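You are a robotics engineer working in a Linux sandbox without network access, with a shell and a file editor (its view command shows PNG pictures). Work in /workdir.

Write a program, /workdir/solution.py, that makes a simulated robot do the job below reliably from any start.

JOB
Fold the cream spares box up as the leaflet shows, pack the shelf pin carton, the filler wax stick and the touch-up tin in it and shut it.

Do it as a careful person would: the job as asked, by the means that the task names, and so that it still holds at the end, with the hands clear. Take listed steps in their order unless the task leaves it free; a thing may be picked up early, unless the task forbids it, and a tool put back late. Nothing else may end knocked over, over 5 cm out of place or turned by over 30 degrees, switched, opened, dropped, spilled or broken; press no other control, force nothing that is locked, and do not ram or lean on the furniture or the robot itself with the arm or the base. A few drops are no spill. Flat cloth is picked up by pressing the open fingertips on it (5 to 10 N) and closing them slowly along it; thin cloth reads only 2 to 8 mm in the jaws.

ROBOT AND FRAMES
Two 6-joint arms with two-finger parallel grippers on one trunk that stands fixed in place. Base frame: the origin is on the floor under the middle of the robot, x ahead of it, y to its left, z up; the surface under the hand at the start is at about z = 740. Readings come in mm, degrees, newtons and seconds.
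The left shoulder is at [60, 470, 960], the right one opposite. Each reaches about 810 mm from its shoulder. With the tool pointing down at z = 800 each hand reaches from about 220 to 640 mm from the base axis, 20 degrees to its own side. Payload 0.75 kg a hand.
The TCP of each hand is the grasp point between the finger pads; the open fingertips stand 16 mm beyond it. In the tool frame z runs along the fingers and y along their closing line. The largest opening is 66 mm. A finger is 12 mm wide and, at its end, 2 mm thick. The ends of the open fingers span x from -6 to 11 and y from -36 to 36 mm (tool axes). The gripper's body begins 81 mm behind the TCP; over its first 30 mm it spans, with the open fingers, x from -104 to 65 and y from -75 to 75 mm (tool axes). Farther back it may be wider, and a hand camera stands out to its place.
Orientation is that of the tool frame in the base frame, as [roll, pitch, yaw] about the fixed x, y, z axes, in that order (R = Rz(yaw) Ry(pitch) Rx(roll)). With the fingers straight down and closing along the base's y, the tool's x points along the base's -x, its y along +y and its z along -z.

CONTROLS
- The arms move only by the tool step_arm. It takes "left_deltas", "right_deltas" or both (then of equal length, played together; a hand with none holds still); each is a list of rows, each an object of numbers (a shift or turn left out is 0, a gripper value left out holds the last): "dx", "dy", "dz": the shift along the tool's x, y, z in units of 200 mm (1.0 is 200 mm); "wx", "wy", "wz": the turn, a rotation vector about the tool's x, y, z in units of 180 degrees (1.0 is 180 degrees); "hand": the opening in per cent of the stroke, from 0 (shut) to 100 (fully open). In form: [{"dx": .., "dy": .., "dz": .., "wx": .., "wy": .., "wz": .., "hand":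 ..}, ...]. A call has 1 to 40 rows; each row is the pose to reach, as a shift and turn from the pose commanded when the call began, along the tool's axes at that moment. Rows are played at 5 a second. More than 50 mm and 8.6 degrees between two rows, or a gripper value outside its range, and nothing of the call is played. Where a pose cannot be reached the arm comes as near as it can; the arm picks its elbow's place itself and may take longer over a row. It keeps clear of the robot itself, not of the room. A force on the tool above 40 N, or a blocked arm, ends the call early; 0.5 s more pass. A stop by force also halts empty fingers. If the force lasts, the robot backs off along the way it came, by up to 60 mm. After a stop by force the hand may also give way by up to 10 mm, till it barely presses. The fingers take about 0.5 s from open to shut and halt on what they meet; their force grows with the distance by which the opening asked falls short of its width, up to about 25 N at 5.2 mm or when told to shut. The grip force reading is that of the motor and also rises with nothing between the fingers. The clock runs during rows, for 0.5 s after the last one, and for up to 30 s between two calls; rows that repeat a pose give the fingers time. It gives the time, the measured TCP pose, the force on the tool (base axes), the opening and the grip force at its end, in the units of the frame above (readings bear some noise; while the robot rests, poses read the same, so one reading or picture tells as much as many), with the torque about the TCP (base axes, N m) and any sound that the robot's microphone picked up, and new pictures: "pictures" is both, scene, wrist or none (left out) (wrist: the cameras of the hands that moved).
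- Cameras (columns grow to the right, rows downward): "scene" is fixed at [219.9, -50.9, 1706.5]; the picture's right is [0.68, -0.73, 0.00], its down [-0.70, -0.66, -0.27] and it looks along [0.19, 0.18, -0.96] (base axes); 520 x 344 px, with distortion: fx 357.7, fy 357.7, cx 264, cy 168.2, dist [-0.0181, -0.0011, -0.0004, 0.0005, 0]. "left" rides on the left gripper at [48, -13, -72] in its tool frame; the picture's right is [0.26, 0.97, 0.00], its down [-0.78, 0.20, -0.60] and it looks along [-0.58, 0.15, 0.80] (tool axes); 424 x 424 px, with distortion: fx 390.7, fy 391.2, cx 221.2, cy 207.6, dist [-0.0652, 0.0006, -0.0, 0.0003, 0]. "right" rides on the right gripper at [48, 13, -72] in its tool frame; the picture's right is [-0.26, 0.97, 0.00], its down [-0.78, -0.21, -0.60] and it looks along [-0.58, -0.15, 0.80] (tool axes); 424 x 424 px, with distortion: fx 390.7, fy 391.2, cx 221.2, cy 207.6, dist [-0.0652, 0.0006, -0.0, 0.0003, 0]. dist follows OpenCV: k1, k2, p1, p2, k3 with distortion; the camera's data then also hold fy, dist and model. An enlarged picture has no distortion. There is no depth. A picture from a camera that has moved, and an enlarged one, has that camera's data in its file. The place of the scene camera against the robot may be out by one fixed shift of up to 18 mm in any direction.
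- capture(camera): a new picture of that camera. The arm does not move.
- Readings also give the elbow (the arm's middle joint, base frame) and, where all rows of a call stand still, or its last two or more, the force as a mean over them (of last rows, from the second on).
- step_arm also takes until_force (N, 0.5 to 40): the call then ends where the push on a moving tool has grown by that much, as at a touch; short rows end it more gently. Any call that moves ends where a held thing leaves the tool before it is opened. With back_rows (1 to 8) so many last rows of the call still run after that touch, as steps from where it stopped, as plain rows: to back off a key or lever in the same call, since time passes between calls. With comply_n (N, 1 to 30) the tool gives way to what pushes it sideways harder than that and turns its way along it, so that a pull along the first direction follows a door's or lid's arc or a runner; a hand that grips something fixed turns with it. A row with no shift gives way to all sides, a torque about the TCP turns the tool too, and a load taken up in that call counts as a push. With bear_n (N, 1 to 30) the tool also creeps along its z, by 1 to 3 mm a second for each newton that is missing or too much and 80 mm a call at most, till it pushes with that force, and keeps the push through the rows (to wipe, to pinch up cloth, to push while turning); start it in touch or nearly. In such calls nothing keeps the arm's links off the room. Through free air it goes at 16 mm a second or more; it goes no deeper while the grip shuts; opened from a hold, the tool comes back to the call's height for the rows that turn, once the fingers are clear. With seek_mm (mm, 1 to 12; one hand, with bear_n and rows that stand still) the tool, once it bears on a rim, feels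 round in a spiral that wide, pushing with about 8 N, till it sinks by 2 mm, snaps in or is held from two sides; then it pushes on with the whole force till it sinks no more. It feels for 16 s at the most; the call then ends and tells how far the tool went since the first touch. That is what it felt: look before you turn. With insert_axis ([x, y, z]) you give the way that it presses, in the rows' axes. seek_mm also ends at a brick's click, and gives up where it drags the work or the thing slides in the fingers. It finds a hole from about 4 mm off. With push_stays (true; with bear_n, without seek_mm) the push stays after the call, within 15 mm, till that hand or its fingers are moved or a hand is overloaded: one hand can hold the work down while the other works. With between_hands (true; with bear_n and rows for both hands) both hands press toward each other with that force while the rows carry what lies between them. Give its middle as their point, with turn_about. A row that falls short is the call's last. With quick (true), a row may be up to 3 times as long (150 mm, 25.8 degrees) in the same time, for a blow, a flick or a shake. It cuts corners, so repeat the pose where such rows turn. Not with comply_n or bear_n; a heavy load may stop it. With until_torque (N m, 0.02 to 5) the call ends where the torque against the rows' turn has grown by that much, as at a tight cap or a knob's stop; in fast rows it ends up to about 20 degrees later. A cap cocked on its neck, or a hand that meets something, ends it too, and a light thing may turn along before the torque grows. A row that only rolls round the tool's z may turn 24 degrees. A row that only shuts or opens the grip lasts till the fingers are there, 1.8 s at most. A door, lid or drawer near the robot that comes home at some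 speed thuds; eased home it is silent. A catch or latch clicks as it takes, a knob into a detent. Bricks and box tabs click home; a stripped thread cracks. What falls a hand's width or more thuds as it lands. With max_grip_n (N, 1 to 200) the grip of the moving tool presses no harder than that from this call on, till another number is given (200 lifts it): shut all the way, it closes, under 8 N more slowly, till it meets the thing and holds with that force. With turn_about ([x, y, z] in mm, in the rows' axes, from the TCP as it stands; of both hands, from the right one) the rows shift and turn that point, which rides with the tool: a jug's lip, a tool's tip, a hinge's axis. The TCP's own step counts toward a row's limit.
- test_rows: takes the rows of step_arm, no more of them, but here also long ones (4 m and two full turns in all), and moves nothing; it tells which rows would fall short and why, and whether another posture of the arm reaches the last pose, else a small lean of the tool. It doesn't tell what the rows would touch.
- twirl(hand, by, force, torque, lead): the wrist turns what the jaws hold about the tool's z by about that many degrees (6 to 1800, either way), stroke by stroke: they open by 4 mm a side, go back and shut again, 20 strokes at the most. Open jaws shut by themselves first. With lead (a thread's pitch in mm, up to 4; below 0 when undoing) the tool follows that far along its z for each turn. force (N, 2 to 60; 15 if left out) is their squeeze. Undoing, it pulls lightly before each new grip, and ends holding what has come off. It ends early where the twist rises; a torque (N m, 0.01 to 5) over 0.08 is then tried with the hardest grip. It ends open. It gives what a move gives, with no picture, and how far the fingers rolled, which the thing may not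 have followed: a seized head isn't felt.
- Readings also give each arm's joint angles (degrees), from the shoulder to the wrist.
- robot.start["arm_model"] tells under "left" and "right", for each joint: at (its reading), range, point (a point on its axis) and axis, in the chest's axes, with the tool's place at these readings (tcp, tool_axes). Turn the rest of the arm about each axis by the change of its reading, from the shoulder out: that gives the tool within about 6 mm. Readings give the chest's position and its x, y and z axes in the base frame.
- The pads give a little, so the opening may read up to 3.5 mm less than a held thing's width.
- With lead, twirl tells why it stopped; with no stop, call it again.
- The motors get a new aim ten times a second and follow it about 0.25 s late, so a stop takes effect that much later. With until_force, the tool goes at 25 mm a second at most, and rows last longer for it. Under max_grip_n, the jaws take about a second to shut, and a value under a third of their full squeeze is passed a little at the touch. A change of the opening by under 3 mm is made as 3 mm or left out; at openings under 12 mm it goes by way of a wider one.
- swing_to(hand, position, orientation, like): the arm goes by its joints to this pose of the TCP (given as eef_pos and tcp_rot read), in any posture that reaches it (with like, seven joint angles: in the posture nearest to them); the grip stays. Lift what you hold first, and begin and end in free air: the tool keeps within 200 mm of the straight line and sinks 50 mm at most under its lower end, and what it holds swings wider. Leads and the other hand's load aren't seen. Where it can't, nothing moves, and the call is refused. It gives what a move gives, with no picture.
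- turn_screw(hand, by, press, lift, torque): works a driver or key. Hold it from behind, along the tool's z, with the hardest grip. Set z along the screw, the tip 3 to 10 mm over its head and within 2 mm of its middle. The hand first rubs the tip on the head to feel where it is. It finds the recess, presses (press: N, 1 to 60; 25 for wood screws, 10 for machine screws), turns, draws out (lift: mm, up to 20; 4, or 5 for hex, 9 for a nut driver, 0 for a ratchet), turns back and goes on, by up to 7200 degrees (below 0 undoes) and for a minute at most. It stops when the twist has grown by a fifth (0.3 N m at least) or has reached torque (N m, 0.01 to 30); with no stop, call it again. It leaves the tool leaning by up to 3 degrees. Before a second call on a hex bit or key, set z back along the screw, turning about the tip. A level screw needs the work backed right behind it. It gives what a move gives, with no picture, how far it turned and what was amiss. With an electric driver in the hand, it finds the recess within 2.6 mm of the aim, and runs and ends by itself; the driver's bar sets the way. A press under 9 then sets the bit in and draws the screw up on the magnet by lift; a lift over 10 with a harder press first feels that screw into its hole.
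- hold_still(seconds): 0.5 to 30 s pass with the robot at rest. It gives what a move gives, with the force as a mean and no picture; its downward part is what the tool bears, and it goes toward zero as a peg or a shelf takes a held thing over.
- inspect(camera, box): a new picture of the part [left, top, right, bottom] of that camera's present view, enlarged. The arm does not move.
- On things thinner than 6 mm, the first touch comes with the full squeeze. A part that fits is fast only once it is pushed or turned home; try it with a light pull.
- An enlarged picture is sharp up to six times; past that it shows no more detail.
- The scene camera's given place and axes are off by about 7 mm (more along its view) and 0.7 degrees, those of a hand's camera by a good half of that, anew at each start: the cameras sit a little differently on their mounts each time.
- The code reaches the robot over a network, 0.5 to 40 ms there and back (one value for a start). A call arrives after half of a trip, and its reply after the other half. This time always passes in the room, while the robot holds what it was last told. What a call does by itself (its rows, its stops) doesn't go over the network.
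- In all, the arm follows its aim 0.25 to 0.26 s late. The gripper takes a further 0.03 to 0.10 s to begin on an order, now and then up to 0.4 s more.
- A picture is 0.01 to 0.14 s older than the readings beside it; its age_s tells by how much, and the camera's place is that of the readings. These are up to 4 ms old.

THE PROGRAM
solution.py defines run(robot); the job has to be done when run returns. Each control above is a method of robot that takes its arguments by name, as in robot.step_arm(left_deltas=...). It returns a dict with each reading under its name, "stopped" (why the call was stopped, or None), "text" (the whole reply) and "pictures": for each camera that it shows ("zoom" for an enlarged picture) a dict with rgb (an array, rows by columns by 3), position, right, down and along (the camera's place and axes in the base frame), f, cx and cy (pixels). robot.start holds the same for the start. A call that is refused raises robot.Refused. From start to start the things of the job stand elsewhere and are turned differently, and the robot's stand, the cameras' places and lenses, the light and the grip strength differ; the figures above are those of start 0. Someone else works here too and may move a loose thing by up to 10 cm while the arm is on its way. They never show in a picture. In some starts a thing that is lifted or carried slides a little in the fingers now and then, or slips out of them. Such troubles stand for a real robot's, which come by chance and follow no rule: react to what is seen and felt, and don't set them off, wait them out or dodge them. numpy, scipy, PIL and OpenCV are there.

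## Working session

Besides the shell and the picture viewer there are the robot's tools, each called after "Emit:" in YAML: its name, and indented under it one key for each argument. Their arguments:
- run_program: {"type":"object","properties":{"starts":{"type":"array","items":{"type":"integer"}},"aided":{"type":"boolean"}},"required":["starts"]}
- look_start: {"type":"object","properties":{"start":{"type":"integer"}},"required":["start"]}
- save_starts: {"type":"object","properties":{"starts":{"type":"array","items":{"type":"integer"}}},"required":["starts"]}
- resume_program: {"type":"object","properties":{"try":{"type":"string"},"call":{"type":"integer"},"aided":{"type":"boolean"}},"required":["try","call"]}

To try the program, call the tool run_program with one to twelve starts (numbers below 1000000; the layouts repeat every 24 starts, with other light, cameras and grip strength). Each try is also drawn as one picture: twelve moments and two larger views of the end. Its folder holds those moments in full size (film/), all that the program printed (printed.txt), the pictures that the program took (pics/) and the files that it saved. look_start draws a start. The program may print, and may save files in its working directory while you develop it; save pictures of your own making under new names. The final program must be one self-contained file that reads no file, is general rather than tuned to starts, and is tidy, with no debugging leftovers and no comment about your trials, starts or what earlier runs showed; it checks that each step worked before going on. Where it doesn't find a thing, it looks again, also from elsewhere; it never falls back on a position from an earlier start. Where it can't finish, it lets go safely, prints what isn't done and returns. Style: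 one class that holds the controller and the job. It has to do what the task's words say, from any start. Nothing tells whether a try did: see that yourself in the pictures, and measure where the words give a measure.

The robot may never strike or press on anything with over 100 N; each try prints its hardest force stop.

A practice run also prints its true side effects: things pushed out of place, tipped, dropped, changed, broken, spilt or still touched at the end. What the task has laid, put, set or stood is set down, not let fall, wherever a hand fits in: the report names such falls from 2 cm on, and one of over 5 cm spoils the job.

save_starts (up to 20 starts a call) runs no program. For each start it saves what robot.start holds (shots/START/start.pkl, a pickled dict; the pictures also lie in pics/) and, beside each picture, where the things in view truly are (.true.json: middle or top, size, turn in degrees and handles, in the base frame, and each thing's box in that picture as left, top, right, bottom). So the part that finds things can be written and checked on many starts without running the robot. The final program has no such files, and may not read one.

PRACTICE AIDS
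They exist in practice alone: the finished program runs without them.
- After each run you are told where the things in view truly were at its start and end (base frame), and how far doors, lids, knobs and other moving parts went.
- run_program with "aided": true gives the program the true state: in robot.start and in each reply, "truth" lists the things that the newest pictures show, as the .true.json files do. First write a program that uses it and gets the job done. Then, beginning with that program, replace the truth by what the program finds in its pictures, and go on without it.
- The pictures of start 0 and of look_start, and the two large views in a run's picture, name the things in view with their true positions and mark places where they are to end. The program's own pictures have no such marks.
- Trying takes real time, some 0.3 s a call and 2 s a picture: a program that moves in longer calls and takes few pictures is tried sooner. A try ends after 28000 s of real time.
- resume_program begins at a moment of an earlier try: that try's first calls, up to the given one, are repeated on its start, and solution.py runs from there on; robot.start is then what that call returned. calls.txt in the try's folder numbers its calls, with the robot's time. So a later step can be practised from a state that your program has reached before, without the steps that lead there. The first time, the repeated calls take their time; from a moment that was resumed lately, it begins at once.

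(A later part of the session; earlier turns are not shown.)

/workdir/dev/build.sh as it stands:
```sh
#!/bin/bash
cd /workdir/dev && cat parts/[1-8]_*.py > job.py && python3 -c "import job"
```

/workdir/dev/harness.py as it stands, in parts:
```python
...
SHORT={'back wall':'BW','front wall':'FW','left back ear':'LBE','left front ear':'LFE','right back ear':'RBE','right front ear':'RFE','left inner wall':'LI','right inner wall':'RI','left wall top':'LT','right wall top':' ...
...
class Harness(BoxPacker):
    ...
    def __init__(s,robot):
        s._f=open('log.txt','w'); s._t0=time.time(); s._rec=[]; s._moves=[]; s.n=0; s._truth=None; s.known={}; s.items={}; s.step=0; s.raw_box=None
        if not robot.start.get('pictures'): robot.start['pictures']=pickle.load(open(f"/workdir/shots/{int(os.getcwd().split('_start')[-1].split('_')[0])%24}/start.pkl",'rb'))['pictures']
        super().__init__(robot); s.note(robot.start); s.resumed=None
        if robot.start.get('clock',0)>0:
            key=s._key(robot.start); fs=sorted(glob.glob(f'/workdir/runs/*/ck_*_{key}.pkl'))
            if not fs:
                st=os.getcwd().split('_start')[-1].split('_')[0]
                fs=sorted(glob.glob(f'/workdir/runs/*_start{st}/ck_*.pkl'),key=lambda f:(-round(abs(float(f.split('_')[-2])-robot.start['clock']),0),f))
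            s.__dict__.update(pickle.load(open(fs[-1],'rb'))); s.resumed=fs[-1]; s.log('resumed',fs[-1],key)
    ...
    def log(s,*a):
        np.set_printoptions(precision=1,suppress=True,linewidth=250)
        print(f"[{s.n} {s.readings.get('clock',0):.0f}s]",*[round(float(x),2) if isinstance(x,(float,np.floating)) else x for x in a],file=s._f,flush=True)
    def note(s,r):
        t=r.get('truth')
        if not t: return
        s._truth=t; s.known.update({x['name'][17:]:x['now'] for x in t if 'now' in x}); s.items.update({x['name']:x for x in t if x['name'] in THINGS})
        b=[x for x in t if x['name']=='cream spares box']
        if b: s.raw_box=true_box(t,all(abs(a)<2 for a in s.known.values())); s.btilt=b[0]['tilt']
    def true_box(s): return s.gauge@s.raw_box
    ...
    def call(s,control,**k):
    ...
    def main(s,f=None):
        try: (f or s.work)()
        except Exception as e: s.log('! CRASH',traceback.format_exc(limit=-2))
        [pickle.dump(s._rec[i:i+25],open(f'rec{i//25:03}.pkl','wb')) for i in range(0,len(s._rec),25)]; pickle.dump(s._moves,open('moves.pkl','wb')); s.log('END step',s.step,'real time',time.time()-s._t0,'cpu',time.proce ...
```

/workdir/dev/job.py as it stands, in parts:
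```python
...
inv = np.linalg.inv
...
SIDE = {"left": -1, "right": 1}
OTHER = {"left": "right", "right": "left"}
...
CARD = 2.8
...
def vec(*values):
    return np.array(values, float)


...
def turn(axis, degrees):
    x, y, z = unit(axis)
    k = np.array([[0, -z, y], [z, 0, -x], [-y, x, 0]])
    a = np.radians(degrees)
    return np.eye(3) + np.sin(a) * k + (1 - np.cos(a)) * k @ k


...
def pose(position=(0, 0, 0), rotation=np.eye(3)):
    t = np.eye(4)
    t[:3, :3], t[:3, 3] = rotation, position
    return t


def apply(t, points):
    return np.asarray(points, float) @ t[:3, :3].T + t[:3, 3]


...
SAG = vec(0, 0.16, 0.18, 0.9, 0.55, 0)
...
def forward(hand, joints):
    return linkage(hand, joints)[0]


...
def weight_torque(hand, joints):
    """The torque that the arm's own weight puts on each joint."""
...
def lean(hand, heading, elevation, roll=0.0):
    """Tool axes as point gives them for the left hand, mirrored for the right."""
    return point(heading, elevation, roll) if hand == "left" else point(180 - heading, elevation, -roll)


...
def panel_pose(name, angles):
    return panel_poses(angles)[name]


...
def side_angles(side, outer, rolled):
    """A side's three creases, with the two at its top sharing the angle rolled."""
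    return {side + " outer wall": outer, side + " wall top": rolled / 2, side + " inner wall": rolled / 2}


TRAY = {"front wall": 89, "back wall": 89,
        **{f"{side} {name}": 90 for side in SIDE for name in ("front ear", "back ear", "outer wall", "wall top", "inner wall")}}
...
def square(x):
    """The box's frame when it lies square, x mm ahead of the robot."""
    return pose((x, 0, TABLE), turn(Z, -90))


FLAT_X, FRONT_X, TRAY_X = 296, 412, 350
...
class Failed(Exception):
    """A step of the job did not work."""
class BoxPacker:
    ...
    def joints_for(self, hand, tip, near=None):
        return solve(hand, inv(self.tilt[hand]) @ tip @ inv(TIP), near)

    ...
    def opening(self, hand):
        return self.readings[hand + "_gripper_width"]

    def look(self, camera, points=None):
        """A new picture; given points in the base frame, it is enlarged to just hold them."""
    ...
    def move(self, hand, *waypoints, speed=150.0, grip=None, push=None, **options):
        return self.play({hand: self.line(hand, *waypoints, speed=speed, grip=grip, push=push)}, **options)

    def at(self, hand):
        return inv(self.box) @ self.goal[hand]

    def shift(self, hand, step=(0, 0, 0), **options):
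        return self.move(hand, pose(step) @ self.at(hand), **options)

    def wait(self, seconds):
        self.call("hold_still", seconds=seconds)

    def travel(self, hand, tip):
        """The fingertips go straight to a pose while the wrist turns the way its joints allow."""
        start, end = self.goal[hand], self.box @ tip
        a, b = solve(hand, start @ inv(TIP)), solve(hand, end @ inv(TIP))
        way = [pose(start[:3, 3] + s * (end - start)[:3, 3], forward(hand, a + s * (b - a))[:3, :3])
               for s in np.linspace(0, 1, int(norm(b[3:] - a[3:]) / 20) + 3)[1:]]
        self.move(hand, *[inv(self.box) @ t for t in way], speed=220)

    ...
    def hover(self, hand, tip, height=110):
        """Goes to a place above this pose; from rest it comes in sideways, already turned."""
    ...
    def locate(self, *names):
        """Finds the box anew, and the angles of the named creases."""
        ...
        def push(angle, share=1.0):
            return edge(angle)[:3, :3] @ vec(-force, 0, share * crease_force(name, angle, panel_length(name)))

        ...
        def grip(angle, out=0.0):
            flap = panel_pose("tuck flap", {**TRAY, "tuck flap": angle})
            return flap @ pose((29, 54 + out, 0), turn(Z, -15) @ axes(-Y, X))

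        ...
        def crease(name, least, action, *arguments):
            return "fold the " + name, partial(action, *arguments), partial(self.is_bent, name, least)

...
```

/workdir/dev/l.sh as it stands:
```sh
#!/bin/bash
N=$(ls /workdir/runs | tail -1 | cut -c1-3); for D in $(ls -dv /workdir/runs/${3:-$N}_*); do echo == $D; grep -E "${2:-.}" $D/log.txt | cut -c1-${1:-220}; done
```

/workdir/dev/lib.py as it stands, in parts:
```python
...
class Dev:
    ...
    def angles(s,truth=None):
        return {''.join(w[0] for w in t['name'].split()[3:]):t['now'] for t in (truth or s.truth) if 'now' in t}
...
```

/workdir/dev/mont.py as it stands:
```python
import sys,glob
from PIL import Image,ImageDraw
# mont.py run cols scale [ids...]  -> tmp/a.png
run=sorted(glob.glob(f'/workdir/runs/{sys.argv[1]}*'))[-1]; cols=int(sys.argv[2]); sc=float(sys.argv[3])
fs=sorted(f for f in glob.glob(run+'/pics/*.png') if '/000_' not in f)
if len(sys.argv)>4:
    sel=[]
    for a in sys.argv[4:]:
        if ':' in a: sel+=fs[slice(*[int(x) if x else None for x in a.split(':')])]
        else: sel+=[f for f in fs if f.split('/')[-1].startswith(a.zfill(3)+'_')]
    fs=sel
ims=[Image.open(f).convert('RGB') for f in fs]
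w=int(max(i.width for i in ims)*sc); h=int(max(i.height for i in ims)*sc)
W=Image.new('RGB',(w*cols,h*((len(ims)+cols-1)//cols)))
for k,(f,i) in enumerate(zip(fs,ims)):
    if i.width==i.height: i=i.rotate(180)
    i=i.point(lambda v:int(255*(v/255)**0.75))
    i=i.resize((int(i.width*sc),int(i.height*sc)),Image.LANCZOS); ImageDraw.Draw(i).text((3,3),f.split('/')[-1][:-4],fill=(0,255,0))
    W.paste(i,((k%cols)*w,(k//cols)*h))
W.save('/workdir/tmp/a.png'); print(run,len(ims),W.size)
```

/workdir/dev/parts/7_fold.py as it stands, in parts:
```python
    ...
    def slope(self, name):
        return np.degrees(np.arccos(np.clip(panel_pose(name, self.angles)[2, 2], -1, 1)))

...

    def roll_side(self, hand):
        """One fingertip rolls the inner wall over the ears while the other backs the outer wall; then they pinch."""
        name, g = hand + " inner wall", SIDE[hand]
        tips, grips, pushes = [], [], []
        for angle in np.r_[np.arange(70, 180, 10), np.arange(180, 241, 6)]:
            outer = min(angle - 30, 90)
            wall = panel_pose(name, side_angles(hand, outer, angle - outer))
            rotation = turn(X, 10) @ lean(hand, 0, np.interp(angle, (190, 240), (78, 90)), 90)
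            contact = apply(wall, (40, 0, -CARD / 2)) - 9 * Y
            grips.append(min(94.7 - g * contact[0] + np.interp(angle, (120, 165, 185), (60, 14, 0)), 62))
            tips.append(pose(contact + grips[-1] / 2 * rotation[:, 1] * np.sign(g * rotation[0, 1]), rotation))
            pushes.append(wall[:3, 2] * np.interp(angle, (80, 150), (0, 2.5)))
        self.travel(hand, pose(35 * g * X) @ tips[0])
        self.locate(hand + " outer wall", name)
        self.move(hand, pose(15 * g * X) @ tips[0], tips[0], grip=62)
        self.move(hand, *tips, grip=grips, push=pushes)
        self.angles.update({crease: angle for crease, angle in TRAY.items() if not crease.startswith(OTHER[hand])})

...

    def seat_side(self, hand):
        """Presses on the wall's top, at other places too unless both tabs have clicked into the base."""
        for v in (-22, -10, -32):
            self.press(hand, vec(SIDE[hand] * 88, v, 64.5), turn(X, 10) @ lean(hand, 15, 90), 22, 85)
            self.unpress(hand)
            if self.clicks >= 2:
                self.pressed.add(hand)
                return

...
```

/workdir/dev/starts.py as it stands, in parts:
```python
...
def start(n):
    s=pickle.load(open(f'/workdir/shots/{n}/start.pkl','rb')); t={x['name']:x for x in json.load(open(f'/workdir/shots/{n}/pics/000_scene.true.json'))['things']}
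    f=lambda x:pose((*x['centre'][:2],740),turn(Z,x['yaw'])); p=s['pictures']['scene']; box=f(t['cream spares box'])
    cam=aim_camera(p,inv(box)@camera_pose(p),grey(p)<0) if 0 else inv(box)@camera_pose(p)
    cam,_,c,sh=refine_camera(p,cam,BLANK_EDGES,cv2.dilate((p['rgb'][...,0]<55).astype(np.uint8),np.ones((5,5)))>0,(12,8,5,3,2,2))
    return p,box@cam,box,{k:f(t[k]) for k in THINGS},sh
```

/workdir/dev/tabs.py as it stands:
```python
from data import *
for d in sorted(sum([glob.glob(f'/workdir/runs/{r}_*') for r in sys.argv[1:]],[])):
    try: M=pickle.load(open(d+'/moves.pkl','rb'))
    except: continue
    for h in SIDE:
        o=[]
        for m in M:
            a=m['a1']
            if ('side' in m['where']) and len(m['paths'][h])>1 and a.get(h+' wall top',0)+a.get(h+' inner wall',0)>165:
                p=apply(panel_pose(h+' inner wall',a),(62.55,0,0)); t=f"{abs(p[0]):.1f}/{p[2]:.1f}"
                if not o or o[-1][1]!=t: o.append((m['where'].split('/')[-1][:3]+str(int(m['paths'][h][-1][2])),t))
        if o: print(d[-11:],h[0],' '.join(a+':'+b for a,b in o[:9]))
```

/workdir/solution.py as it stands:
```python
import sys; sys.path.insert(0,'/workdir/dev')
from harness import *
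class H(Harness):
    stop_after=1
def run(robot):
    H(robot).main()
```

Emit:
run_program:
  starts: [250,254]
  aided: true

```text
start 250: the program ran to its end; ended at 67 s after 63 calls; force stops 0; side effects: none; picture: runs/061_start250/film.png
truly, at the start (base frame, mm): cream spares box middle [333.0, 141.0, 741.0], turned -110.0 degrees; shelf pin carton middle [327.0, 438.0, 749.0], turned 164.0 degrees; cream spares box inside top [337.0, 139.0, 743.0], turned -110.0 degrees; filler wax stick middle [455.0, 389.0, 748.0], turned -88.0 degrees; touch-up tin middle [430.0, -120.0, 750.0], turned -75.0 degrees; cream spares box left inner wall middle [400.0, 320.0, 741.0], turned to 0.0 degrees (shut 90.0, open 0.0); cream spares box left wall top middle [388.0, 289.0, 741.0], turned to 0.0 degrees (shut 90.0, open 0.0); cream spares box right wall top middle [279.0, -8.0, 741.0], turned to 0.0 degrees (shut 90.0, open 0.0); cream spares box left front ear middle [295.0, 276.0, 741.0], turned to -0.0 degrees (shut 90.0, open 0.0); cream spares box right outer wall middle [290.0, 24.0, 741.0], turned to -0.0 degrees (shut 90.0, open 0.0); cream spares box right inner wall middle [267.0, -39.0, 741.0], turned to 0.0 degrees (shut 90.0, open 0.0); cream spares box left outer wall middle [376.0, 257.0, 741.0], turned to -0.0 degrees (shut 90.0, open 0.0); cream spares box right back ear middle [372.0, 5.0, 741.0], turned to 0.0 degrees (shut 90.0, open 0.0); cream spares box right front ear middle [216.0, 63.0, 741.0], turned to -0.0 degrees (shut 90.0, open 0.0); cream spares box left back ear middle [451.0, 218.0, 741.0], turned to 0.0 degrees (shut 90.0, open 0.0); cream spares box right lid wing middle [455.0, -16.0, 741.0], turned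 to 0.0 degrees (shut 90.0, open 0.0)
truly, at the end (base frame, mm): cream spares box middle [333.0, 141.0, 741.0], turned -110.0 degrees; shelf pin carton middle [327.0, 438.0, 749.0], turned 164.0 degrees; cream spares box inside top [337.0, 139.0, 743.0], turned -110.0 degrees; filler wax stick middle [455.0, 389.0, 748.0], turned -88.0 degrees; touch-up tin middle [430.0, -120.0, 750.0], turned -75.0 degrees; cream spares box left inner wall middle [400.0, 320.0, 741.0], turned to 0.0 degrees (shut 90.0, open 0.0); cream spares box left wall top middle [388.0, 289.0, 741.0], turned to 0.0 degrees (shut 90.0, open 0.0); cream spares box left outer wall middle [376.0, 257.0, 741.0], turned to -0.0 degrees (shut 90.0, open 0.0); cream spares box left front ear middle [295.0, 276.0, 741.0], turned to -0.0 degrees (shut 90.0, open 0.0); cream spares box left back ear middle [451.0, 218.0, 741.0], turned to 0.0 degrees (shut 90.0, open 0.0); cream spares box front wall middle [254.0, 170.0, 741.0], turned to 0.0 degrees (shut 90.0, open 0.0); cream spares box left lid wing middle [527.0, 180.0, 741.0], turned to 0.0 degrees (shut 90.0, open 0.0); cream spares box back wall middle [413.0, 111.0, 741.0], turned to -0.0 degrees (shut 90.0, open 0.0); cream spares box lid middle [491.0, 82.0, 741.0], turned to -0.0 degrees (shut 90.0, open 0.0); cream spares box right inner wall middle [267.0, -39.0, 741.0], turned to 0.0 degrees (shut 90.0, open 0.0); cream spares box right front ear middle [216.0, 63.0, 741.0], turned to -0.0 degrees (shut 90.0, open 0.0)
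truly, parts that move: cream spares box left inner wall turns from 90 (shut) to 0 (open) degrees: 0 at the start, 0 to 0 on the way, 0 at the end; cream spares box left wall top turns from 90 (shut) to 0 (open) degrees: 0 at the start, 0 to 0 on the way, 0 at the end; cream spares box right wall top turns from 90 (shut) to 0 (open) degrees: 0 at the start, 0 to 0 on the way, 0 at the end; cream spares box left front ear turns from 90 (shut) to 0 (open) degrees: -0 at the start, -0 to -0 on the way, -0 at the end; cream spares box right outer wall turns from 90 (shut) to 0 (open) degrees: -0 at the start, -0 to -0 on the way, -0 at the end; cream spares box right inner wall turns from 90 (shut) to 0 (open) degrees: 0 at the start, 0 to 0 on the way, 0 at the end; cream spares box left outer wall turns from 90 (shut) to 0 (open) degrees: -0 at the start, -0 to -0 on the way, -0 at the end; cream spares box right back ear turns from 90 (shut) to 0 (open) degrees: 0 at the start, 0 to 0 on the way, 0 at the end
The box is folded, packed and shut.

start 254: the program ran to its end; ended at 68 s after 63 calls; force stops 0; side effects: none; picture: runs/061_start254/film.png
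truly, at the start (base frame, mm): cream spares box middle [332.0, 31.0, 741.0], turned -101.0 degrees; shelf pin carton middle [470.0, 247.0, 749.0], turned 134.0 degrees; cream spares box inside top [336.0, 30.0, 743.0], turned -101.0 degrees; filler wax stick middle [643.0, 289.0, 748.0], turned -113.0 degrees; touch-up tin middle [561.0, -172.0, 750.0], turned 103.0 degrees; cream spares box right outer wall middle [309.0, -91.0, 741.0], turned to -0.0 degrees (shut 90.0, open 0.0); cream spares box right back ear middle [392.0, -97.0, 741.0], turned to 0.0 degrees (shut 90.0, open 0.0); cream spares box right wall top middle [302.0, -124.0, 741.0], turned to 0.0 degrees (shut 90.0, open 0.0); cream spares box back wall middle [416.0, 15.0, 741.0], turned to -0.0 degrees (shut 90.0, open 0.0); cream spares box right inner wall middle [296.0, -157.0, 741.0], turned to 0.0 degrees (shut 90.0, open 0.0); cream spares box right front ear middle [229.0, -65.0, 741.0], turned to -0.0 degrees (shut 90.0, open 0.0); cream spares box right lid wing middle [477.0, -104.0, 741.0], turned to 0.0 degrees (shut 90.0, open 0.0); cream spares box front wall middle [250.0, 47.0, 741.0], turned to -0.0 degrees (shut 90.0, open 0.0); cream spares box lid middle [497.0, -1.0, 741.0], turned to -0.0 degrees (shut 90.0, open 0.0); cream spares box left back ear middle [436.0, 127.0, 741.0], turned to 0.0 degrees (shut 90.0, open 0.0); cream spares box left outer wall middle [356.0, 153.0, 741.0], turned to -0.0 degrees (shut 90.0, open 0.0)
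truly, at the end (base frame, mm): cream spares box middle [332.0, 31.0, 741.0], turned -101.0 degrees; shelf pin carton middle [470.0, 247.0, 749.0], turned 134.0 degrees; cream spares box inside top [336.0, 30.0, 743.0], turned -101.0 degrees; filler wax stick middle [643.0, 289.0, 748.0], turned -113.0 degrees; touch-up tin middle [561.0, -172.0, 750.0], turned 103.0 degrees; cream spares box left inner wall middle [369.0, 219.0, 741.0], turned to 0.0 degrees (shut 90.0, open 0.0); cream spares box left wall top middle [363.0, 186.0, 741.0], turned to 0.0 degrees (shut 90.0, open 0.0); cream spares box left outer wall middle [356.0, 153.0, 741.0], turned to -0.0 degrees (shut 90.0, open 0.0); cream spares box right inner wall middle [296.0, -157.0, 741.0], turned to 0.0 degrees (shut 90.0, open 0.0); cream spares box left front ear middle [273.0, 158.0, 741.0], turned to -0.0 degrees (shut 90.0, open 0.0); cream spares box left back ear middle [436.0, 127.0, 741.0], turned to 0.0 degrees (shut 90.0, open 0.0); cream spares box right wall top middle [302.0, -124.0, 741.0], turned to 0.0 degrees (shut 90.0, open 0.0); cream spares box right back ear middle [392.0, -97.0, 741.0], turned to 0.0 degrees (shut 90.0, open 0.0); cream spares box right outer wall middle [309.0, -91.0, 741.0], turned to -0.0 degrees (shut 90.0, open 0.0); cream spares box right lid wing middle [477.0, -104.0, 741.0], turned to 0.0 degrees (shut 90.0, open 0.0); cream spares box left lid wing middle [517.0, 101.0, 741.0], turned to 0.0 degrees (shut 90.0, open 0.0)
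truly, parts that move: cream spares box right outer wall turns from 90 (shut) to 0 (open) degrees: -0 at the start, -0 to -0 on the way, -0 at the end; cream spares box right back ear turns from 90 (shut) to 0 (open) degrees: 0 at the start, 0 to 0 on the way, 0 at the end; cream spares box right wall top turns from 90 (shut) to 0 (open) degrees: 0 at the start, 0 to 0 on the way, 0 at the end; cream spares box back wall turns from 90 (shut) to 0 (open) degrees: -0 at the start, -0 to -0 on the way, -0 at the end; cream spares box right inner wall turns from 90 (shut) to 0 (open) degrees: 0 at the start, 0 to 0 on the way, 0 at the end; cream spares box right front ear turns from 90 (shut) to 0 (open) degrees: -0 at the start, -0 to -0 on the way, -0 at the end; cream spares box right lid wing turns from 90 (shut) to 0 (open) degrees: 0 at the start, 0 to 0 on the way, 0 at the end; cream spares box front wall turns from 90 (shut) to 0 (open) degrees: -0 at the start, -0 to -0 on the way, -0 at the end
The box is folded, packed and shut.
```

```bash
cd /workdir && cat > dev/res_side.py <<'EOF'
import sys; sys.path.insert(0,'/workdir/dev')
from harness import *
class H(Harness):
    stop_after=15; tries=1
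    def prep(s):
        s.note(s.robot.start)
        for h in SIDE:
            tip=square(TRAY_X) @ pose((320 * SIDE[h], 20, 230), lean(h, 0, 72)); j=s.joints_for(h,tip)
            s.aim[h]=forward(h,j-s.offset[h]-SAG*weight_torque(h,j)); s.goal[h]=tip; s.drag[h]=np.zeros(6); s.grip[h]=66.; s.push[h]=np.zeros(3)
        s.angles.update({c:a for c,a in TRAY.items() if not c.startswith('right')}); s.angles.update({'right back ear':90,'right front ear':97})
        s.box=square(TRAY_X); s.box[2,3]=pickle.load(open(s.resumed,'rb'))['box'][2,3]; s.pressed={'left'}; s.step=14
def run(robot):
    h=H(robot); h.prep(); h.main()
EOF
cp dev/res_side.py solution.py; cat runs/061_start25*/log.txt | grep -E "cal|gauge" | cut -c1-250
```

```text
[55 57s] cal 77.83 16 [11.8 -7.  -1.5  0.2  0.9  0.6  0.2 -0.4 -1.5 -2.  -0.  -1.2 -2.4  0.2  0.6 -0.2 -0.3 -0.5  1.2  0.2  0.3 -5.4  0.6 -0.8  5.6  4.6 -5.2  0.2 -0.2  0.5 -0.1 -0.1]
[58 60s] gauge [-0.2 -5.  -1.5] [ 0.   0.  -0.5]
[55 58s] cal 78.62 16 [-10.9  13.    0.6   0.7   1.3   0.   -0.4  -3.5  -0.9   0.1  -3.6   3.3  -3.4  -0.1   0.4   0.1  -0.1   0.3  -1.    0.4   0.2   2.5  -0.4   0.2   0.6  -2.9   6.9  -0.   -0.1  -0.3   0.7  -0.2]
[58 61s] gauge [2.6 1.  0.6] [ 0.   0.  -0.3]
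```

Emit:
resume_program:
  try: "060_start250"
  call: 556
  aided: true

```text
start 250: the program crashed; ended at 840 s after 0 calls; force stops 0; side effects: none; picture: runs/062_start250/film.png
truly, at the start (base frame, mm): cream spares box middle [333.0, 141.0, 741.0], turned -110.0 degrees; shelf pin carton middle [327.0, 438.0, 749.0], turned 164.0 degrees; cream spares box inside top [337.0, 139.0, 743.0], turned -110.0 degrees; filler wax stick middle [455.0, 389.0, 748.0], turned -88.0 degrees; touch-up tin middle [430.0, -120.0, 750.0], turned -75.0 degrees; cream spares box left inner wall middle [400.0, 320.0, 741.0], turned to 0.0 degrees (shut 90.0, open 0.0); cream spares box left wall top middle [388.0, 289.0, 741.0], turned to 0.0 degrees (shut 90.0, open 0.0); cream spares box right wall top middle [279.0, -8.0, 741.0], turned to 0.0 degrees (shut 90.0, open 0.0); cream spares box left front ear middle [295.0, 276.0, 741.0], turned to -0.0 degrees (shut 90.0, open 0.0); cream spares box right outer wall middle [290.0, 24.0, 741.0], turned to -0.0 degrees (shut 90.0, open 0.0); cream spares box right inner wall middle [267.0, -39.0, 741.0], turned to 0.0 degrees (shut 90.0, open 0.0); cream spares box left outer wall middle [376.0, 257.0, 741.0], turned to -0.0 degrees (shut 90.0, open 0.0); cream spares box right back ear middle [372.0, 5.0, 741.0], turned to 0.0 degrees (shut 90.0, open 0.0); cream spares box right front ear middle [216.0, 63.0, 741.0], turned to -0.0 degrees (shut 90.0, open 0.0); cream spares box left back ear middle [451.0, 218.0, 741.0], turned to 0.0 degrees (shut 90.0, open 0.0); cream spares box right lid wing middle [455.0, -16.0, 741.0], turned to 0.0 degrees (shut 90.0, open 0.0)
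truly, at the end (base frame, mm): cream spares box middle [354.0, 6.0, 741.0], turned -92.0 degrees; shelf pin carton middle [327.0, 438.0, 749.0], turned 164.0 degrees; cream spares box inside top [358.0, 6.0, 743.0], turned -92.0 degrees; filler wax stick middle [455.0, 389.0, 748.0], turned -88.0 degrees; touch-up tin middle [491.0, -292.0, 750.0], turned -83.0 degrees; cream spares box right lid wing middle [410.0, -100.0, 855.0], turned to 0.0 degrees (shut 90.0, open 0.0); cream spares box left lid wing middle [417.0, 109.0, 855.0], turned to 0.1 degrees (shut 90.0, open 0.0); cream spares box right inner wall middle [347.0, -185.0, 742.0], turned to -0.0 degrees (shut 90.0, open 0.0); cream spares box left wall top middle [357.0, 97.0, 803.0], turned to 88.0 degrees (shut 90.0, open 0.0); cream spares box right wall top middle [348.0, -151.0, 742.0], turned to 0.2 degrees (shut 90.0, open 0.0); cream spares box left outer wall middle [357.0, 100.0, 772.0], turned to 89.5 degrees (shut 90.0, open 0.0); cream spares box right outer wall middle [349.0, -118.0, 742.0], turned to 0.1 degrees (shut 90.0, open 0.0); cream spares box right back ear middle [382.0, -85.0, 772.0], turned to 89.4 degrees (shut 90.0, open 0.0); cream spares box left back ear middle [388.0, 95.0, 772.0], turned to 89.4 degrees (shut 90.0, open 0.0); cream spares box left front ear middle [325.0, 98.0, 772.0], turned to 89.5 degrees (shut 90.0, open 0.0); cream spares box left inner wall middle [357.0, 93.0, 773.0], turned to 91.3 degrees (shut 90.0, open 0.0)
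truly, parts that move: cream spares box left inner wall turns from 90 (shut) to 0 (open) degrees: 0 at the start, 0 to 108.9 on the way, 91.3 at the end; cream spares box left wall top turns from 90 (shut) to 0 (open) degrees: 0 at the start, 0 to 97.9 on the way, 88 at the end; cream spares box right wall top turns from 90 (shut) to 0 (open) degrees: 0 at the start, 0 to 0.2 on the way, 0.2 at the end; cream spares box left front ear turns from 90 (shut) to 0 (open) degrees: -0 at the start, -27.7 to 165.2 on the way, 89.5 at the end; cream spares box right outer wall turns from 90 (shut) to 0 (open) degrees: -0 at the start, -0 to 0.1 on the way, 0.1 at the end; cream spares box right inner wall turns from 90 (shut) to 0 (open) degrees: 0 at the start, 0 to 0 on the way, -0 at the end; cream spares box left outer wall turns from 90 (shut) to 0 (open) degrees: -0 at the start, -0.1 to 90.9 on the way, 89.5 at the end; cream spares box right back ear turns from 90 (shut) to 0 (open) degrees: 0 at the start, -0.1 to 172 on the way, 89.4 at the end
Traceback (most recent call last):
  File "solution.py", line 13, in run
    h=H(robot); h.prep(); h.main()
  File "/workdir/dev/harness.py", line 12, in __init__
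    super().__init__(robot); s.note(robot.start); s.resumed=None
    ~~~~~~~~~~~~~~~~^^^^^^^
  File "/workdir/dev/job.py", line 638, in __init__
    self.mount = {hand: inv(self.aim[hand]) @ camera_pose(robot.start["pictures"][hand]) for hand in SIDE}
                                                          ~~~~~~~~~~~~~~~~~~~~~~~^^^^^^
KeyError: 'left'
```

Emit:
save_starts:
  starts: [250,254]

```text
shots/250: start.pkl, pics/000_scene.true.json, pics/000_right.true.json, pics/000_left.true.json
shots/254: start.pkl, pics/000_scene.true.json, pics/000_right.true.json, pics/000_left.true.json
```

```bash
cd /workdir && python3 - <<'EOF'
s=open('dev/harness.py').read()
a=s.index("        if not robot.start.get('pictures')"); b=s.index("\n",a)
s=s[:a]+"""        st=int(os.getcwd().split('_start')[-1].split('_')[0]); st=st if os.path.exists(f'/workdir/shots/{st}/start.pkl') else st%24
        if len(robot.start.get('pictures') or {})<3: robot.start['pictures']=pickle.load(open(f"/workdir/shots/{st}/start.pkl",'rb'))['pictures']"""+s[b:]
open('dev/harness.py','w').write(s)
EOF
```

```text
(no output)
```

Emit:
resume_program:
  try: "060_start250"
  call: 556
  aided: true

```text
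start 250: the program ran to its end; ended at 954 s after 61 calls; force stops 0; side effects: none; picture: runs/064_start250/film.png
truly, at the start (base frame, mm): cream spares box middle [333.0, 141.0, 741.0], turned -110.0 degrees; shelf pin carton middle [327.0, 438.0, 749.0], turned 164.0 degrees; cream spares box inside top [337.0, 139.0, 743.0], turned -110.0 degrees; filler wax stick middle [455.0, 389.0, 748.0], turned -88.0 degrees; touch-up tin middle [430.0, -120.0, 750.0], turned -75.0 degrees; cream spares box left inner wall middle [400.0, 320.0, 741.0], turned to 0.0 degrees (shut 90.0, open 0.0); cream spares box left wall top middle [388.0, 289.0, 741.0], turned to 0.0 degrees (shut 90.0, open 0.0); cream spares box right wall top middle [279.0, -8.0, 741.0], turned to 0.0 degrees (shut 90.0, open 0.0); cream spares box left front ear middle [295.0, 276.0, 741.0], turned to -0.0 degrees (shut 90.0, open 0.0); cream spares box right outer wall middle [290.0, 24.0, 741.0], turned to -0.0 degrees (shut 90.0, open 0.0); cream spares box right inner wall middle [267.0, -39.0, 741.0], turned to 0.0 degrees (shut 90.0, open 0.0); cream spares box left outer wall middle [376.0, 257.0, 741.0], turned to -0.0 degrees (shut 90.0, open 0.0); cream spares box right back ear middle [372.0, 5.0, 741.0], turned to 0.0 degrees (shut 90.0, open 0.0); cream spares box right front ear middle [216.0, 63.0, 741.0], turned to -0.0 degrees (shut 90.0, open 0.0); cream spares box left back ear middle [451.0, 218.0, 741.0], turned to 0.0 degrees (shut 90.0, open 0.0); cream spares box right lid wing middle [455.0, -16.0, 741.0], turned to 0.0 degrees (shut 90.0, open 0.0)
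truly, at the end (base frame, mm): cream spares box middle [353.0, 6.0, 741.0], turned -91.0 degrees; shelf pin carton middle [327.0, 438.0, 749.0], turned 164.0 degrees; cream spares box inside top [357.0, 6.0, 743.0], turned -91.0 degrees; filler wax stick middle [455.0, 389.0, 748.0], turned -88.0 degrees; touch-up tin middle [491.0, -292.0, 750.0], turned -83.0 degrees; cream spares box right lid wing middle [406.0, -100.0, 855.0], turned to 0.0 degrees (shut 90.0, open 0.0); cream spares box left lid wing middle [411.0, 109.0, 855.0], turned to 0.1 degrees (shut 90.0, open 0.0); cream spares box left wall top middle [356.0, 96.0, 803.0], turned to 88.0 degrees (shut 90.0, open 0.0); cream spares box right wall top middle [351.0, -84.0, 803.0], turned to 87.7 degrees (shut 90.0, open 0.0); cream spares box left outer wall middle [356.0, 100.0, 772.0], turned to 89.5 degrees (shut 90.0, open 0.0); cream spares box right outer wall middle [351.0, -87.0, 772.0], turned to 89.5 degrees (shut 90.0, open 0.0); cream spares box right back ear middle [381.0, -85.0, 771.0], turned to 89.5 degrees (shut 90.0, open 0.0); cream spares box left back ear middle [386.0, 95.0, 771.0], turned to 89.5 degrees (shut 90.0, open 0.0); cream spares box left inner wall middle [355.0, 92.0, 773.0], turned to 91.4 degrees (shut 90.0, open 0.0); cream spares box left front ear middle [325.0, 97.0, 771.0], turned to 89.5 degrees (shut 90.0, open 0.0); cream spares box right inner wall middle [351.0, -80.0, 773.0], turned to 91.7 degrees (shut 90.0, open 0.0)
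truly, parts that move: cream spares box left inner wall turns from 90 (shut) to 0 (open) degrees: 0 at the start, 0 to 91.4 on the way, 91.4 at the end; cream spares box left wall top turns from 90 (shut) to 0 (open) degrees: 0 at the start, 0 to 88 on the way, 88 at the end; cream spares box right wall top turns from 90 (shut) to 0 (open) degrees: 0 at the start, -0.1 to 98.4 on the way, 87.7 at the end; cream spares box left front ear turns from 90 (shut) to 0 (open) degrees: -0 at the start, -0 to 89.5 on the way, 89.5 at the end; cream spares box right outer wall turns from 90 (shut) to 0 (open) degrees: -0 at the start, -0 to 90.4 on the way, 89.5 at the end; cream spares box right inner wall turns from 90 (shut) to 0 (open) degrees: 0 at the start, 0 to 107.6 on the way, 91.7 at the end; cream spares box left outer wall turns from 90 (shut) to 0 (open) degrees: -0 at the start, -0 to 89.5 on the way, 89.5 at the end; cream spares box right back ear turns from 90 (shut) to 0 (open) degrees: 0 at the start, 0 to 92.3 on the way, 89.5 at the end
The box is folded, packed and shut.
```

```bash
cd /workdir/dev && ./l.sh 200 | head -70; python3 tabs.py 063
```

```text
== /workdir/runs/064_start250
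[63 840s] resumed /workdir/runs/061_start250/ck_63_s1_66.8_366.pkl 840.3_366
[68 842s] ? V is_locked/locate mis=0.003 [ 0.1  0.5 -0. ] FW=87/0 BW=87/-0 RFE=97/-0 RO=0/0
[68 842s] DO lock the right side 1
[70 849s]  . crease_side/press/hover l [-31.1  -8.7 108.9] e [ 0.9 -2.7 -1.1] F [-6 -3  0] w 65.8 RFE=97 BW=87 FW=88
[71 851s]  . fold_side/crease_side/press l [-32.   -8.1  12.9] e [-0.  -2.1 -0.8] F [1 1 2] w 0.0
[72 853s]  . fold_side/crease_side/press l [-32.1  -8.3   3.3] e [-0.1 -2.3 -0.4] F [-1 -1 14] w 0.0
[73 854s]  . fold_side/crease_side/press l [-32.1  -8.1   3.3] e [-0.1 -2.1 -0.5] F [-7 -5 25] w 0.0
[75 857s]  . crease_side/raise_flap/hover r [220.5  -4.1  78.7] e [-0.2  0.9 -1.3] F [ 3 -3  1] w 66.1
[78 858s]   V raise_flap/locate mis=0.003 [-0.1  0.9  0.3]
[79 861s]  . crease_side/raise_flap/pry r [216.3  -1.8   9.7] e [-1.5  3.2  0.1] F [ 2 -2  2] w 22.4
[80 862s]  . crease_side/raise_flap/pry r [213.9  -4.5   2.2] e [ 1.1  0.5 -0.4] F [ 4 -3  3] w 22.4
[81 863s]  . crease_side/raise_flap/pry r [209.8  -5.7   2.2] e [ 1.5 -0.7 -0.8] F [ 4 -3  2] w 22.4
[82 864s]  . crease_side/raise_flap/pry r [207.1  -6.1   2.7] e [-1.2 -1.1 -0.4] F [12 -1  3] w 24.1 l [-32.7  -7.4   3.3] e [-0.2 -2.2 -0.5] F [-11  -6  25] w 0.0
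[83 867s]  . crease_side/raise_flap/pry r [191.   -5.8  45.9] e [ 0.3 -0.8 -0.5] F [12 -3  3] w 23.4 RT=12 RI=32
[85 875s]  . crease_side/raise_flap/pry r [204.3  -5.8  22.3] e [-0.3 -0.8 -1.6] F [9 0 8] w 23.8 RT=0 RI=20
[86 877s]  . crease_side/raise_flap/pry r [215.1  -5.8  28.1] e [-0.2 -0.8  0.2] F [-4  4 -3] w 22.4 l [-32.6  -7.3   3.3] e [-0.1 -2.  -0.5] F [-5 -4 27] w 0.0 RI=18
[89 878s]   V raise_flap/locate mis=0.003 [ 0.1  0.8 -0.1] RI=20/18
[90 882s]  . fold_side/crease_side/sweep r [229.4  -5.1   4.4] e [-0.9 -0.1 -0.1] F [-1  0  2] w 0.0
[91 883s]  . fold_side/crease_side/sweep r [215.8  -5.4   3. ] e [ 4.6 -0.4 -1.5] F [ 8 -5  6] w 0.0 RI=17
[92 887s]  . fold_side/crease_side/sweep r [63.5 -5.6 98.2] e [-0.2 -0.6  0.4] F [ 3 -3  4] w 0.0 RT=11 RO=90 RI=34
[94 897s]  . fold_side/crease_side/sweep r [170.3  -4.9  70.6] e [-2.8  0.1  1. ] F [ 0 -1  1] w 0.0 RT=1 RO=50 RI=19
[95 898s]  . fold_side/crease_side r [200.5  -3.9  69.2] e [-2.5  1.1 -0.3] F [-3  5 -2] w 0.0
[96 905s]  . fold_side/roll_side/travel r [191.8  -8.9  83.3] e [-0.1  0.1 -0.5] F [-3  3 -3] w 0.0
[97 905s]   V roll_side/locate mis=0.004 [-0.1  0.8 -0.1] RO=48/50 RI=24/19
[98 907s]  . fold_side/roll_side r [157.3  -8.4  82.9] e [ 0.4  0.7 -0.9] F [ 6 -4  1] w 61.9 RT=3 RO=69 RI=21
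[99 912s]  . fold_side/roll_side r [82.  -7.7 30.2] e [ 1.9  1.3 -0. ] F [ 5 -3  4] w 29.4 RT=98 RO=90 RI=52 RBE=92 RFE=92
[100 914s]  . fold_side/pinch_side r [78.7 -4.7 11. ] e [1.  0.3 2. ] F [ 1 -1  4] w 32.9 RI=57
[101 915s]  . fold_side/pinch_side r [90.3 -4.4 11.1] e [0.6 0.6 2.1] F [-4  2  0] w 8.8 RT=73 RI=108 RBE=90 RFE=90
[103 918s]  . fold_side/pinch_side r [90.1 -4.4 10.9] e [0.4 0.6 1.9] F [-6  4  9] w 8.8
[104 919s] ! text: fold_side/pinch_side ['heard: click, click']
[104 919s]  . fold_side/pinch_side r [90.7 -4.2  9.6] e [1.  0.8 0.6] F [ 9 -4 20] w 8.8 RT=81 RI=100
[105 921s]  . fold_side/pinch_side r [90.9 -4.2  9.8] e [1.2 0.8 0.8] F [ 4 -2  7] w 8.8
[106 922s]  . fold_side/pinch_side r [89.9 -4.   8.2] e [ 0.2  1.  -0.8] F [ 3 -1  1] w 23.8 BW=89
[107 923s]  . seat_side/press/hover r [89.7 -3.9 84.3] e [-0.   1.1 -0.7] F [-2  1 -4] w 23.8
[108 928s]  . press/hover/travel r [ 87.2 -22.3  84.7] e [-0.8 -0.3 -0.3] F [-7  4 -3] w 23.8
[109 929s]  . fold_side/seat_side/press r [ 87.8 -23.1  74.8] e [-0.2 -1.1 -0.2] F [-1  0  3] w 0.0
[110 931s]  . fold_side/seat_side/press r [ 86.6 -23.3  64. ] e [-1.4 -1.3 -1. ] F [ 0  0 12] w 0.0
[111 933s]  . fold_side/seat_side/press r [ 86.7 -23.2  63.3] e [-1.3 -1.2 -1.8] F [-4  3 23] w 0.0 RT=88 RI=92
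[112 936s]  . fold_side/seat_side/unpress r [ 87.1 -23.2  75.1] e [-0.9 -1.2  0.1] F [ 0  0 -4] w 0.0
[113 938s]  . rest/withdraw r [270.8 -21.9 100.4] e [0.8 0.1 0.4] F [-4  3 -2] w 0.0
[115 941s]  . rest/withdraw r [319.   28.4 227.9] e [-0.6 -1.4 -3.7] F [ 0  3 -2] w 65.8
[116 946s]  . rest/withdraw l [-269.5   -6.7   99.4] e [ 0.5 -1.4 -0.6] F [ 3  4 -2] w 0.0
[118 948s]  . rest/withdraw l [-318.7    3.1  227.9] e [ 1.2 -2.2 -3.7] F [ 0 -1 -4] w 65.8
[123 950s]   V is_locked/locate mis=0.003 [0.3 0.1 0.1] RO=90/90
[124 954s] DONE 15 lock the right side x 1 RT=88 RO=90 RI=92 RFE=90 BW=89 FW=89 box [352.    0.5] -92.0
[124 954s] END step 15 real time 170.31 cpu 10.12
```

```bash
cd /workdir && cat > solution.py <<'EOF'
import sys; sys.path.insert(0,'/workdir/dev')
from harness import *
def run(robot):
    s=Harness(robot); s.known={}
    r=s.call('capture',camera='scene'); s.call('capture',camera='right'); s.call('capture',camera='left'); s.box=s.true_box()
    s.look('scene',apply(s.box,[[40,-60,0],[40,60,0],[160,60,80],[160,-60,80]]))
    s.log({SHORT[k]:round(v,1) for k,v in s.known.items()},s.btilt)
    for h in SIDE: s.log(h,s.tip(h)[:3,3],s.opening(h),s.box[:3,:3].T@s.readings[h+'_force'])
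EOF
cp solution.py dev/peek.py
```

```text
(no output)
```

Emit:
resume_program:
  try: "060_start250"
  call: 592
  aided: true

```text
start 250: the program ran to its end; ended at 917 s after 4 calls; force stops 0; side effects: sp box is still touched; sp box right inner is still touched; picture: runs/065_start250/film.png
truly, at the start (base frame, mm): cream spares box middle [333.0, 141.0, 741.0], turned -110.0 degrees; shelf pin carton middle [327.0, 438.0, 749.0], turned 164.0 degrees; cream spares box inside top [337.0, 139.0, 743.0], turned -110.0 degrees; filler wax stick middle [455.0, 389.0, 748.0], turned -88.0 degrees; touch-up tin middle [430.0, -120.0, 750.0], turned -75.0 degrees; cream spares box left inner wall middle [400.0, 320.0, 741.0], turned to 0.0 degrees (shut 90.0, open 0.0); cream spares box left wall top middle [388.0, 289.0, 741.0], turned to 0.0 degrees (shut 90.0, open 0.0); cream spares box right wall top middle [279.0, -8.0, 741.0], turned to 0.0 degrees (shut 90.0, open 0.0); cream spares box left front ear middle [295.0, 276.0, 741.0], turned to -0.0 degrees (shut 90.0, open 0.0); cream spares box right outer wall middle [290.0, 24.0, 741.0], turned to -0.0 degrees (shut 90.0, open 0.0); cream spares box right inner wall middle [267.0, -39.0, 741.0], turned to 0.0 degrees (shut 90.0, open 0.0); cream spares box left outer wall middle [376.0, 257.0, 741.0], turned to -0.0 degrees (shut 90.0, open 0.0); cream spares box right back ear middle [372.0, 5.0, 741.0], turned to 0.0 degrees (shut 90.0, open 0.0); cream spares box right front ear middle [216.0, 63.0, 741.0], turned to -0.0 degrees (shut 90.0, open 0.0); cream spares box left back ear middle [451.0, 218.0, 741.0], turned to 0.0 degrees (shut 90.0, open 0.0); cream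 spares box right lid wing middle [455.0, -16.0, 741.0], turned to 0.0 degrees (shut 90.0, open 0.0)
truly, at the end (base frame, mm): cream spares box middle [354.0, 6.0, 741.0], turned -92.0 degrees; shelf pin carton middle [327.0, 438.0, 749.0], turned 164.0 degrees; cream spares box inside top [358.0, 6.0, 743.0], turned -92.0 degrees; filler wax stick middle [455.0, 389.0, 748.0], turned -88.0 degrees; touch-up tin middle [491.0, -292.0, 750.0], turned -83.0 degrees; cream spares box right inner wall middle [351.0, -71.0, 782.0], turned to 119.6 degrees (shut 90.0, open 0.0); cream spares box right outer wall middle [351.0, -88.0, 772.0], turned to 88.9 degrees (shut 90.0, open 0.0); cream spares box right wall top middle [351.0, -87.0, 805.0], turned to 33.6 degrees (shut 90.0, open 0.0); cream spares box right back ear middle [383.0, -85.0, 772.0], turned to 90.7 degrees (shut 90.0, open 0.0); cream spares box left inner wall middle [357.0, 92.0, 773.0], turned to 91.3 degrees (shut 90.0, open 0.0); cream spares box front wall middle [299.0, 8.0, 772.0], turned to 88.0 degrees (shut 90.0, open 0.0); cream spares box left outer wall middle [357.0, 100.0, 772.0], turned to 89.5 degrees (shut 90.0, open 0.0); cream spares box left wall top middle [357.0, 96.0, 803.0], turned to 88.0 degrees (shut 90.0, open 0.0); cream spares box back wall middle [409.0, 4.0, 772.0], turned to 87.3 degrees (shut 90.0, open 0.0); cream spares box right lid wing middle [410.0, -100.0, 855.0], turned to 0.0 degrees (shut 90.0, open 0.0); cream spares box lid middle [414.0, 4.0, 855.0], turned to -0.3 degrees (shut 90.0, open 0.0)
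truly, parts that move: cream spares box left inner wall turns from 90 (shut) to 0 (open) degrees: 0 at the start, 0 to 91.3 on the way, 91.3 at the end; cream spares box left wall top turns from 90 (shut) to 0 (open) degrees: 0 at the start, 0 to 88 on the way, 88 at the end; cream spares box right wall top turns from 90 (shut) to 0 (open) degrees: 0 at the start, -0.1 to 33.6 on the way, 33.6 at the end; cream spares box left front ear turns from 90 (shut) to 0 (open) degrees: -0 at the start, -0 to 89.5 on the way, 89.5 at the end; cream spares box right outer wall turns from 90 (shut) to 0 (open) degrees: -0 at the start, -0 to 90.4 on the way, 88.9 at the end; cream spares box right inner wall turns from 90 (shut) to 0 (open) degrees: 0 at the start, 0 to 119.6 on the way, 119.6 at the end; cream spares box left outer wall turns from 90 (shut) to 0 (open) degrees: -0 at the start, -0 to 89.5 on the way, 89.5 at the end; cream spares box right back ear turns from 90 (shut) to 0 (open) degrees: 0 at the start, 0 to 90.7 on the way, 90.7 at the end
```

```bash
cd /workdir/dev && ./l.sh 300 | head; cd ..; python3 dev/mont.py 065 4 0.9
```

```text
== /workdir/runs/065_start250
[124 916s] resumed /workdir/runs/064_start250/ck_124_s15_953.6_366.pkl 916.4_346
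[128 916s] {'RI': 119.6, 'RO': 88.9, 'RFE': 90.9, 'RT': 33.6, 'RBE': 90.7, 'LI': 91.3, 'FW': 88.0, 'LFE': 89.5, 'LO': 89.5, 'LBE': 89.4, 'LT': 88.0, 'BW': 87.3, 'RW': 0.0, 'LID': -0.3, 'LW': 0.1} 0
[128 916s] left [-33.5  -6.    3.2] 0.0 [-4.4 -2.2 24.2]
[128 916s] right [83.2 -7.  29.5] 29.0 [ 4.5 -2.7  4. ]
/workdir/runs/065_start250 4 (1872, 381)
```

View /workdir/tmp/a.png

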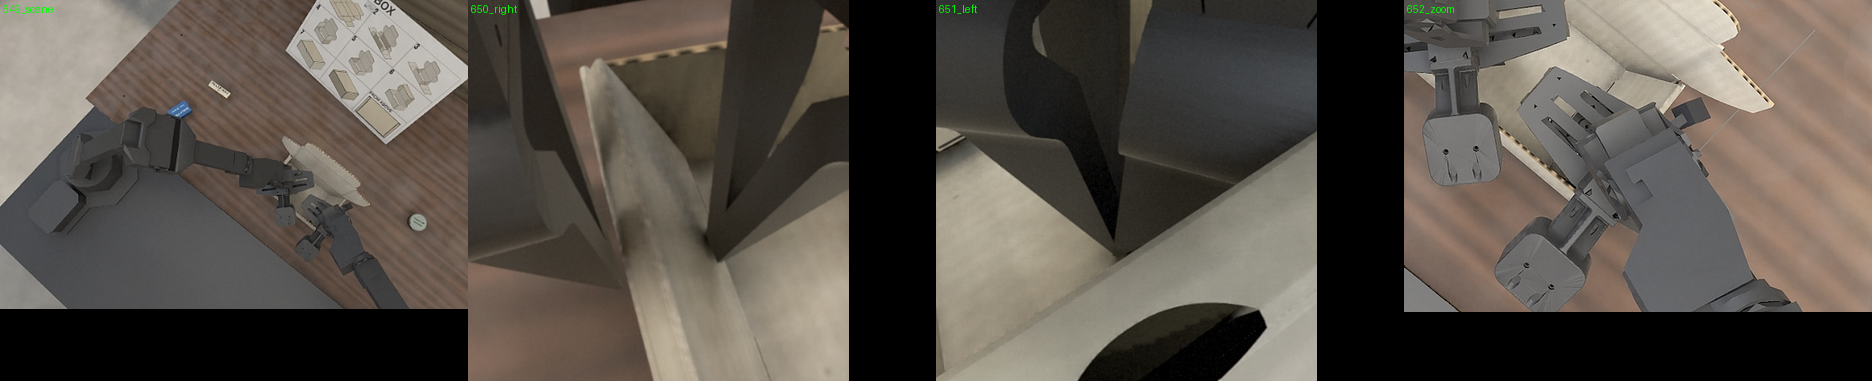

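```bash
cd /workdir/dev && cat ed.py && python3 - <<'EOF'
from ed import *
s=open('parts/7_fold.py').read()
a=s.index("    def roll_side(self, hand):"); b=s.index("    def seat_side(self, hand):")
s=s[:a]+'''    def rolling(self, hand, start):
        """Poses, openings and pushes that roll the inner wall over the ears while the other finger backs the outer wall.

        The fingertip strokes toward the wall's edge, so that the bend does not all go into the inner crease.
        """
        def row(angle):
            outer = min(angle - 30, 90)
            wall = panel_pose(hand + " inner wall", side_angles(hand, outer, angle - outer))
            rotation = turn(X, 10) @ lean(hand, 0, np.interp(angle, (190, 240), (78, 90)), 90)
            stroke = np.interp(angle, (max(start, 120), 240), (0, 1))
            contact = apply(wall, (35 + 9 * stroke, 0, -CARD / 2)) - 9 * Y
            opening = min(94.7 - SIDE[hand] * contact[0] + np.interp(angle, (120, 165, 185), (60, 14, 0)), 62)
            return (pose(contact + opening / 2 * rotation[:, 1] * np.sign(SIDE[hand] * rotation[0, 1]), rotation), opening,
                    wall[:3, :3] @ vec(min(4 * stroke, 1.5), 0, np.interp(angle, (80, 150), (0, 2.5))))

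        return zip(*map(row, np.r_[np.arange(start, 180, 10), np.arange(max(start, 180), 241, 6)]))

    def roll_side(self, hand):
        """A side that has been rolled before and has sprung back is first stood up again as a whole."""
        g, sprung = SIDE[hand], self.slope(hand + " inner wall") > 125
        tips, grips, pushes = self.rolling(hand, 192 if sprung else 70)
        foot = pose((93.3 * g, 0, CARD / 2))
        way = ([foot @ pose(rotation=turn(Y, g * angle)) @ inv(foot) @ tips[0] for angle in range(54, -1, -6)] if sprung
               else [pose(out * g * X) @ tips[0] for out in (35, 15, 0)])
        if self.at(hand)[2, 3] > 150:
            self.hover(hand, way[0], 120)
        self.travel(hand, way[0])
        self.locate(hand + " outer wall", hand + " inner wall")
        self.move(hand, *way[1:], grip=grips[0])
        self.move(hand, *tips, grip=grips, push=pushes)
        self.angles.update({crease: angle for crease, angle in TRAY.items() if not crease.startswith(OTHER[hand])})

    def pinch_side(self, hand):
        """Pinches the double wall near its foot and rocks the fingers, which draws the tabs down into their slots."""
        def straddle(opening, rock=-4.0):
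            return pose((SIDE[hand] * (94.7 - max(opening, 10) / 2), -5, 9), turn(X, 10) @ lean(hand, 0, 90 + rock, 90))

        tips, grips, pushes = self.rolling(hand, 198)
        for again in range(4):
            if again:
                self.move(hand, straddle(40), tips[0], grip=[40, grips[0]], speed=60)
                self.move(hand, *tips, grip=grips, push=pushes)
            self.move(hand, straddle(34), grip=[34], push=0 * Z, speed=40)
            self.move(hand, straddle(24), straddle(14), straddle(0), grip=[24, 14, 0])
            self.wait(0.5)
            if not 6.5 < self.opening(hand) < 11:
                raise Failed(f"the {hand} wall did not close round its ears")
            self.shift(hand, push=-14 * Z)
            self.move(hand, *[straddle(0, rock) for rock in np.linspace(-2.5, 5, 6)])
            self.shift(hand, push=0 * Z)
            self.shift(hand, grip=24)
            if self.clicks >= 2:
                return

'''+s[b:]
open('parts/7_fold.py','w').write(s)
EOF
./build.sh; grep -n "DONE 15\|DO lock the right\|FAIL\|is_locked" ../runs/057_start6/log.txt | cut -c1-200
```

```text
import os
def P(f): return f if os.path.exists(f) else f'/workdir/dev/parts/{f}.py'
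def sub(f,a,b):
    f=P(f); s=open(f).read(); assert s.count(a)==1,(f,a,s.count(a)); open(f,'w').write(s.replace(a,b))
def cut(f,a,b,new):
    f=P(f); s=open(f).read(); i=s.index(a); j=s.index(b,i) if b else len(s); open(f,'w').write(s[:i]+new+s[j:])
251:[474 679s]   V is_locked/locate mis=0.002 [ 0.8 -0.1  0. ] LO=1/1
302:[537 807s]   V is_locked/locate mis=0.002 [0.5 0.1 0.1] LO=89/90
304:[543 816s]   V is_locked/locate mis=0.002 [0.5 0.1 0.1] RO=0/0
305:[543 816s] DO lock the right side 1
331:[576 895s] ! FAIL Failed('the right wall did not close round its ears') ['fold_side:1410', 'pinch_side:1382']
339:[590 912s]   V is_locked/locate mis=0.002 [-0.2  0.4 -0.2] RO=90/90
340:[590 912s] DO lock the right side 2
366:[624 977s]   V is_locked/locate mis=0.002 [ 0.2 -0.1  0. ] RO=90/90
367:[625 982s] DONE 15 lock the right side x 2 RO=90 RT=89 RI=90 RFE=90 box [350.5   2.1] -90.4
```

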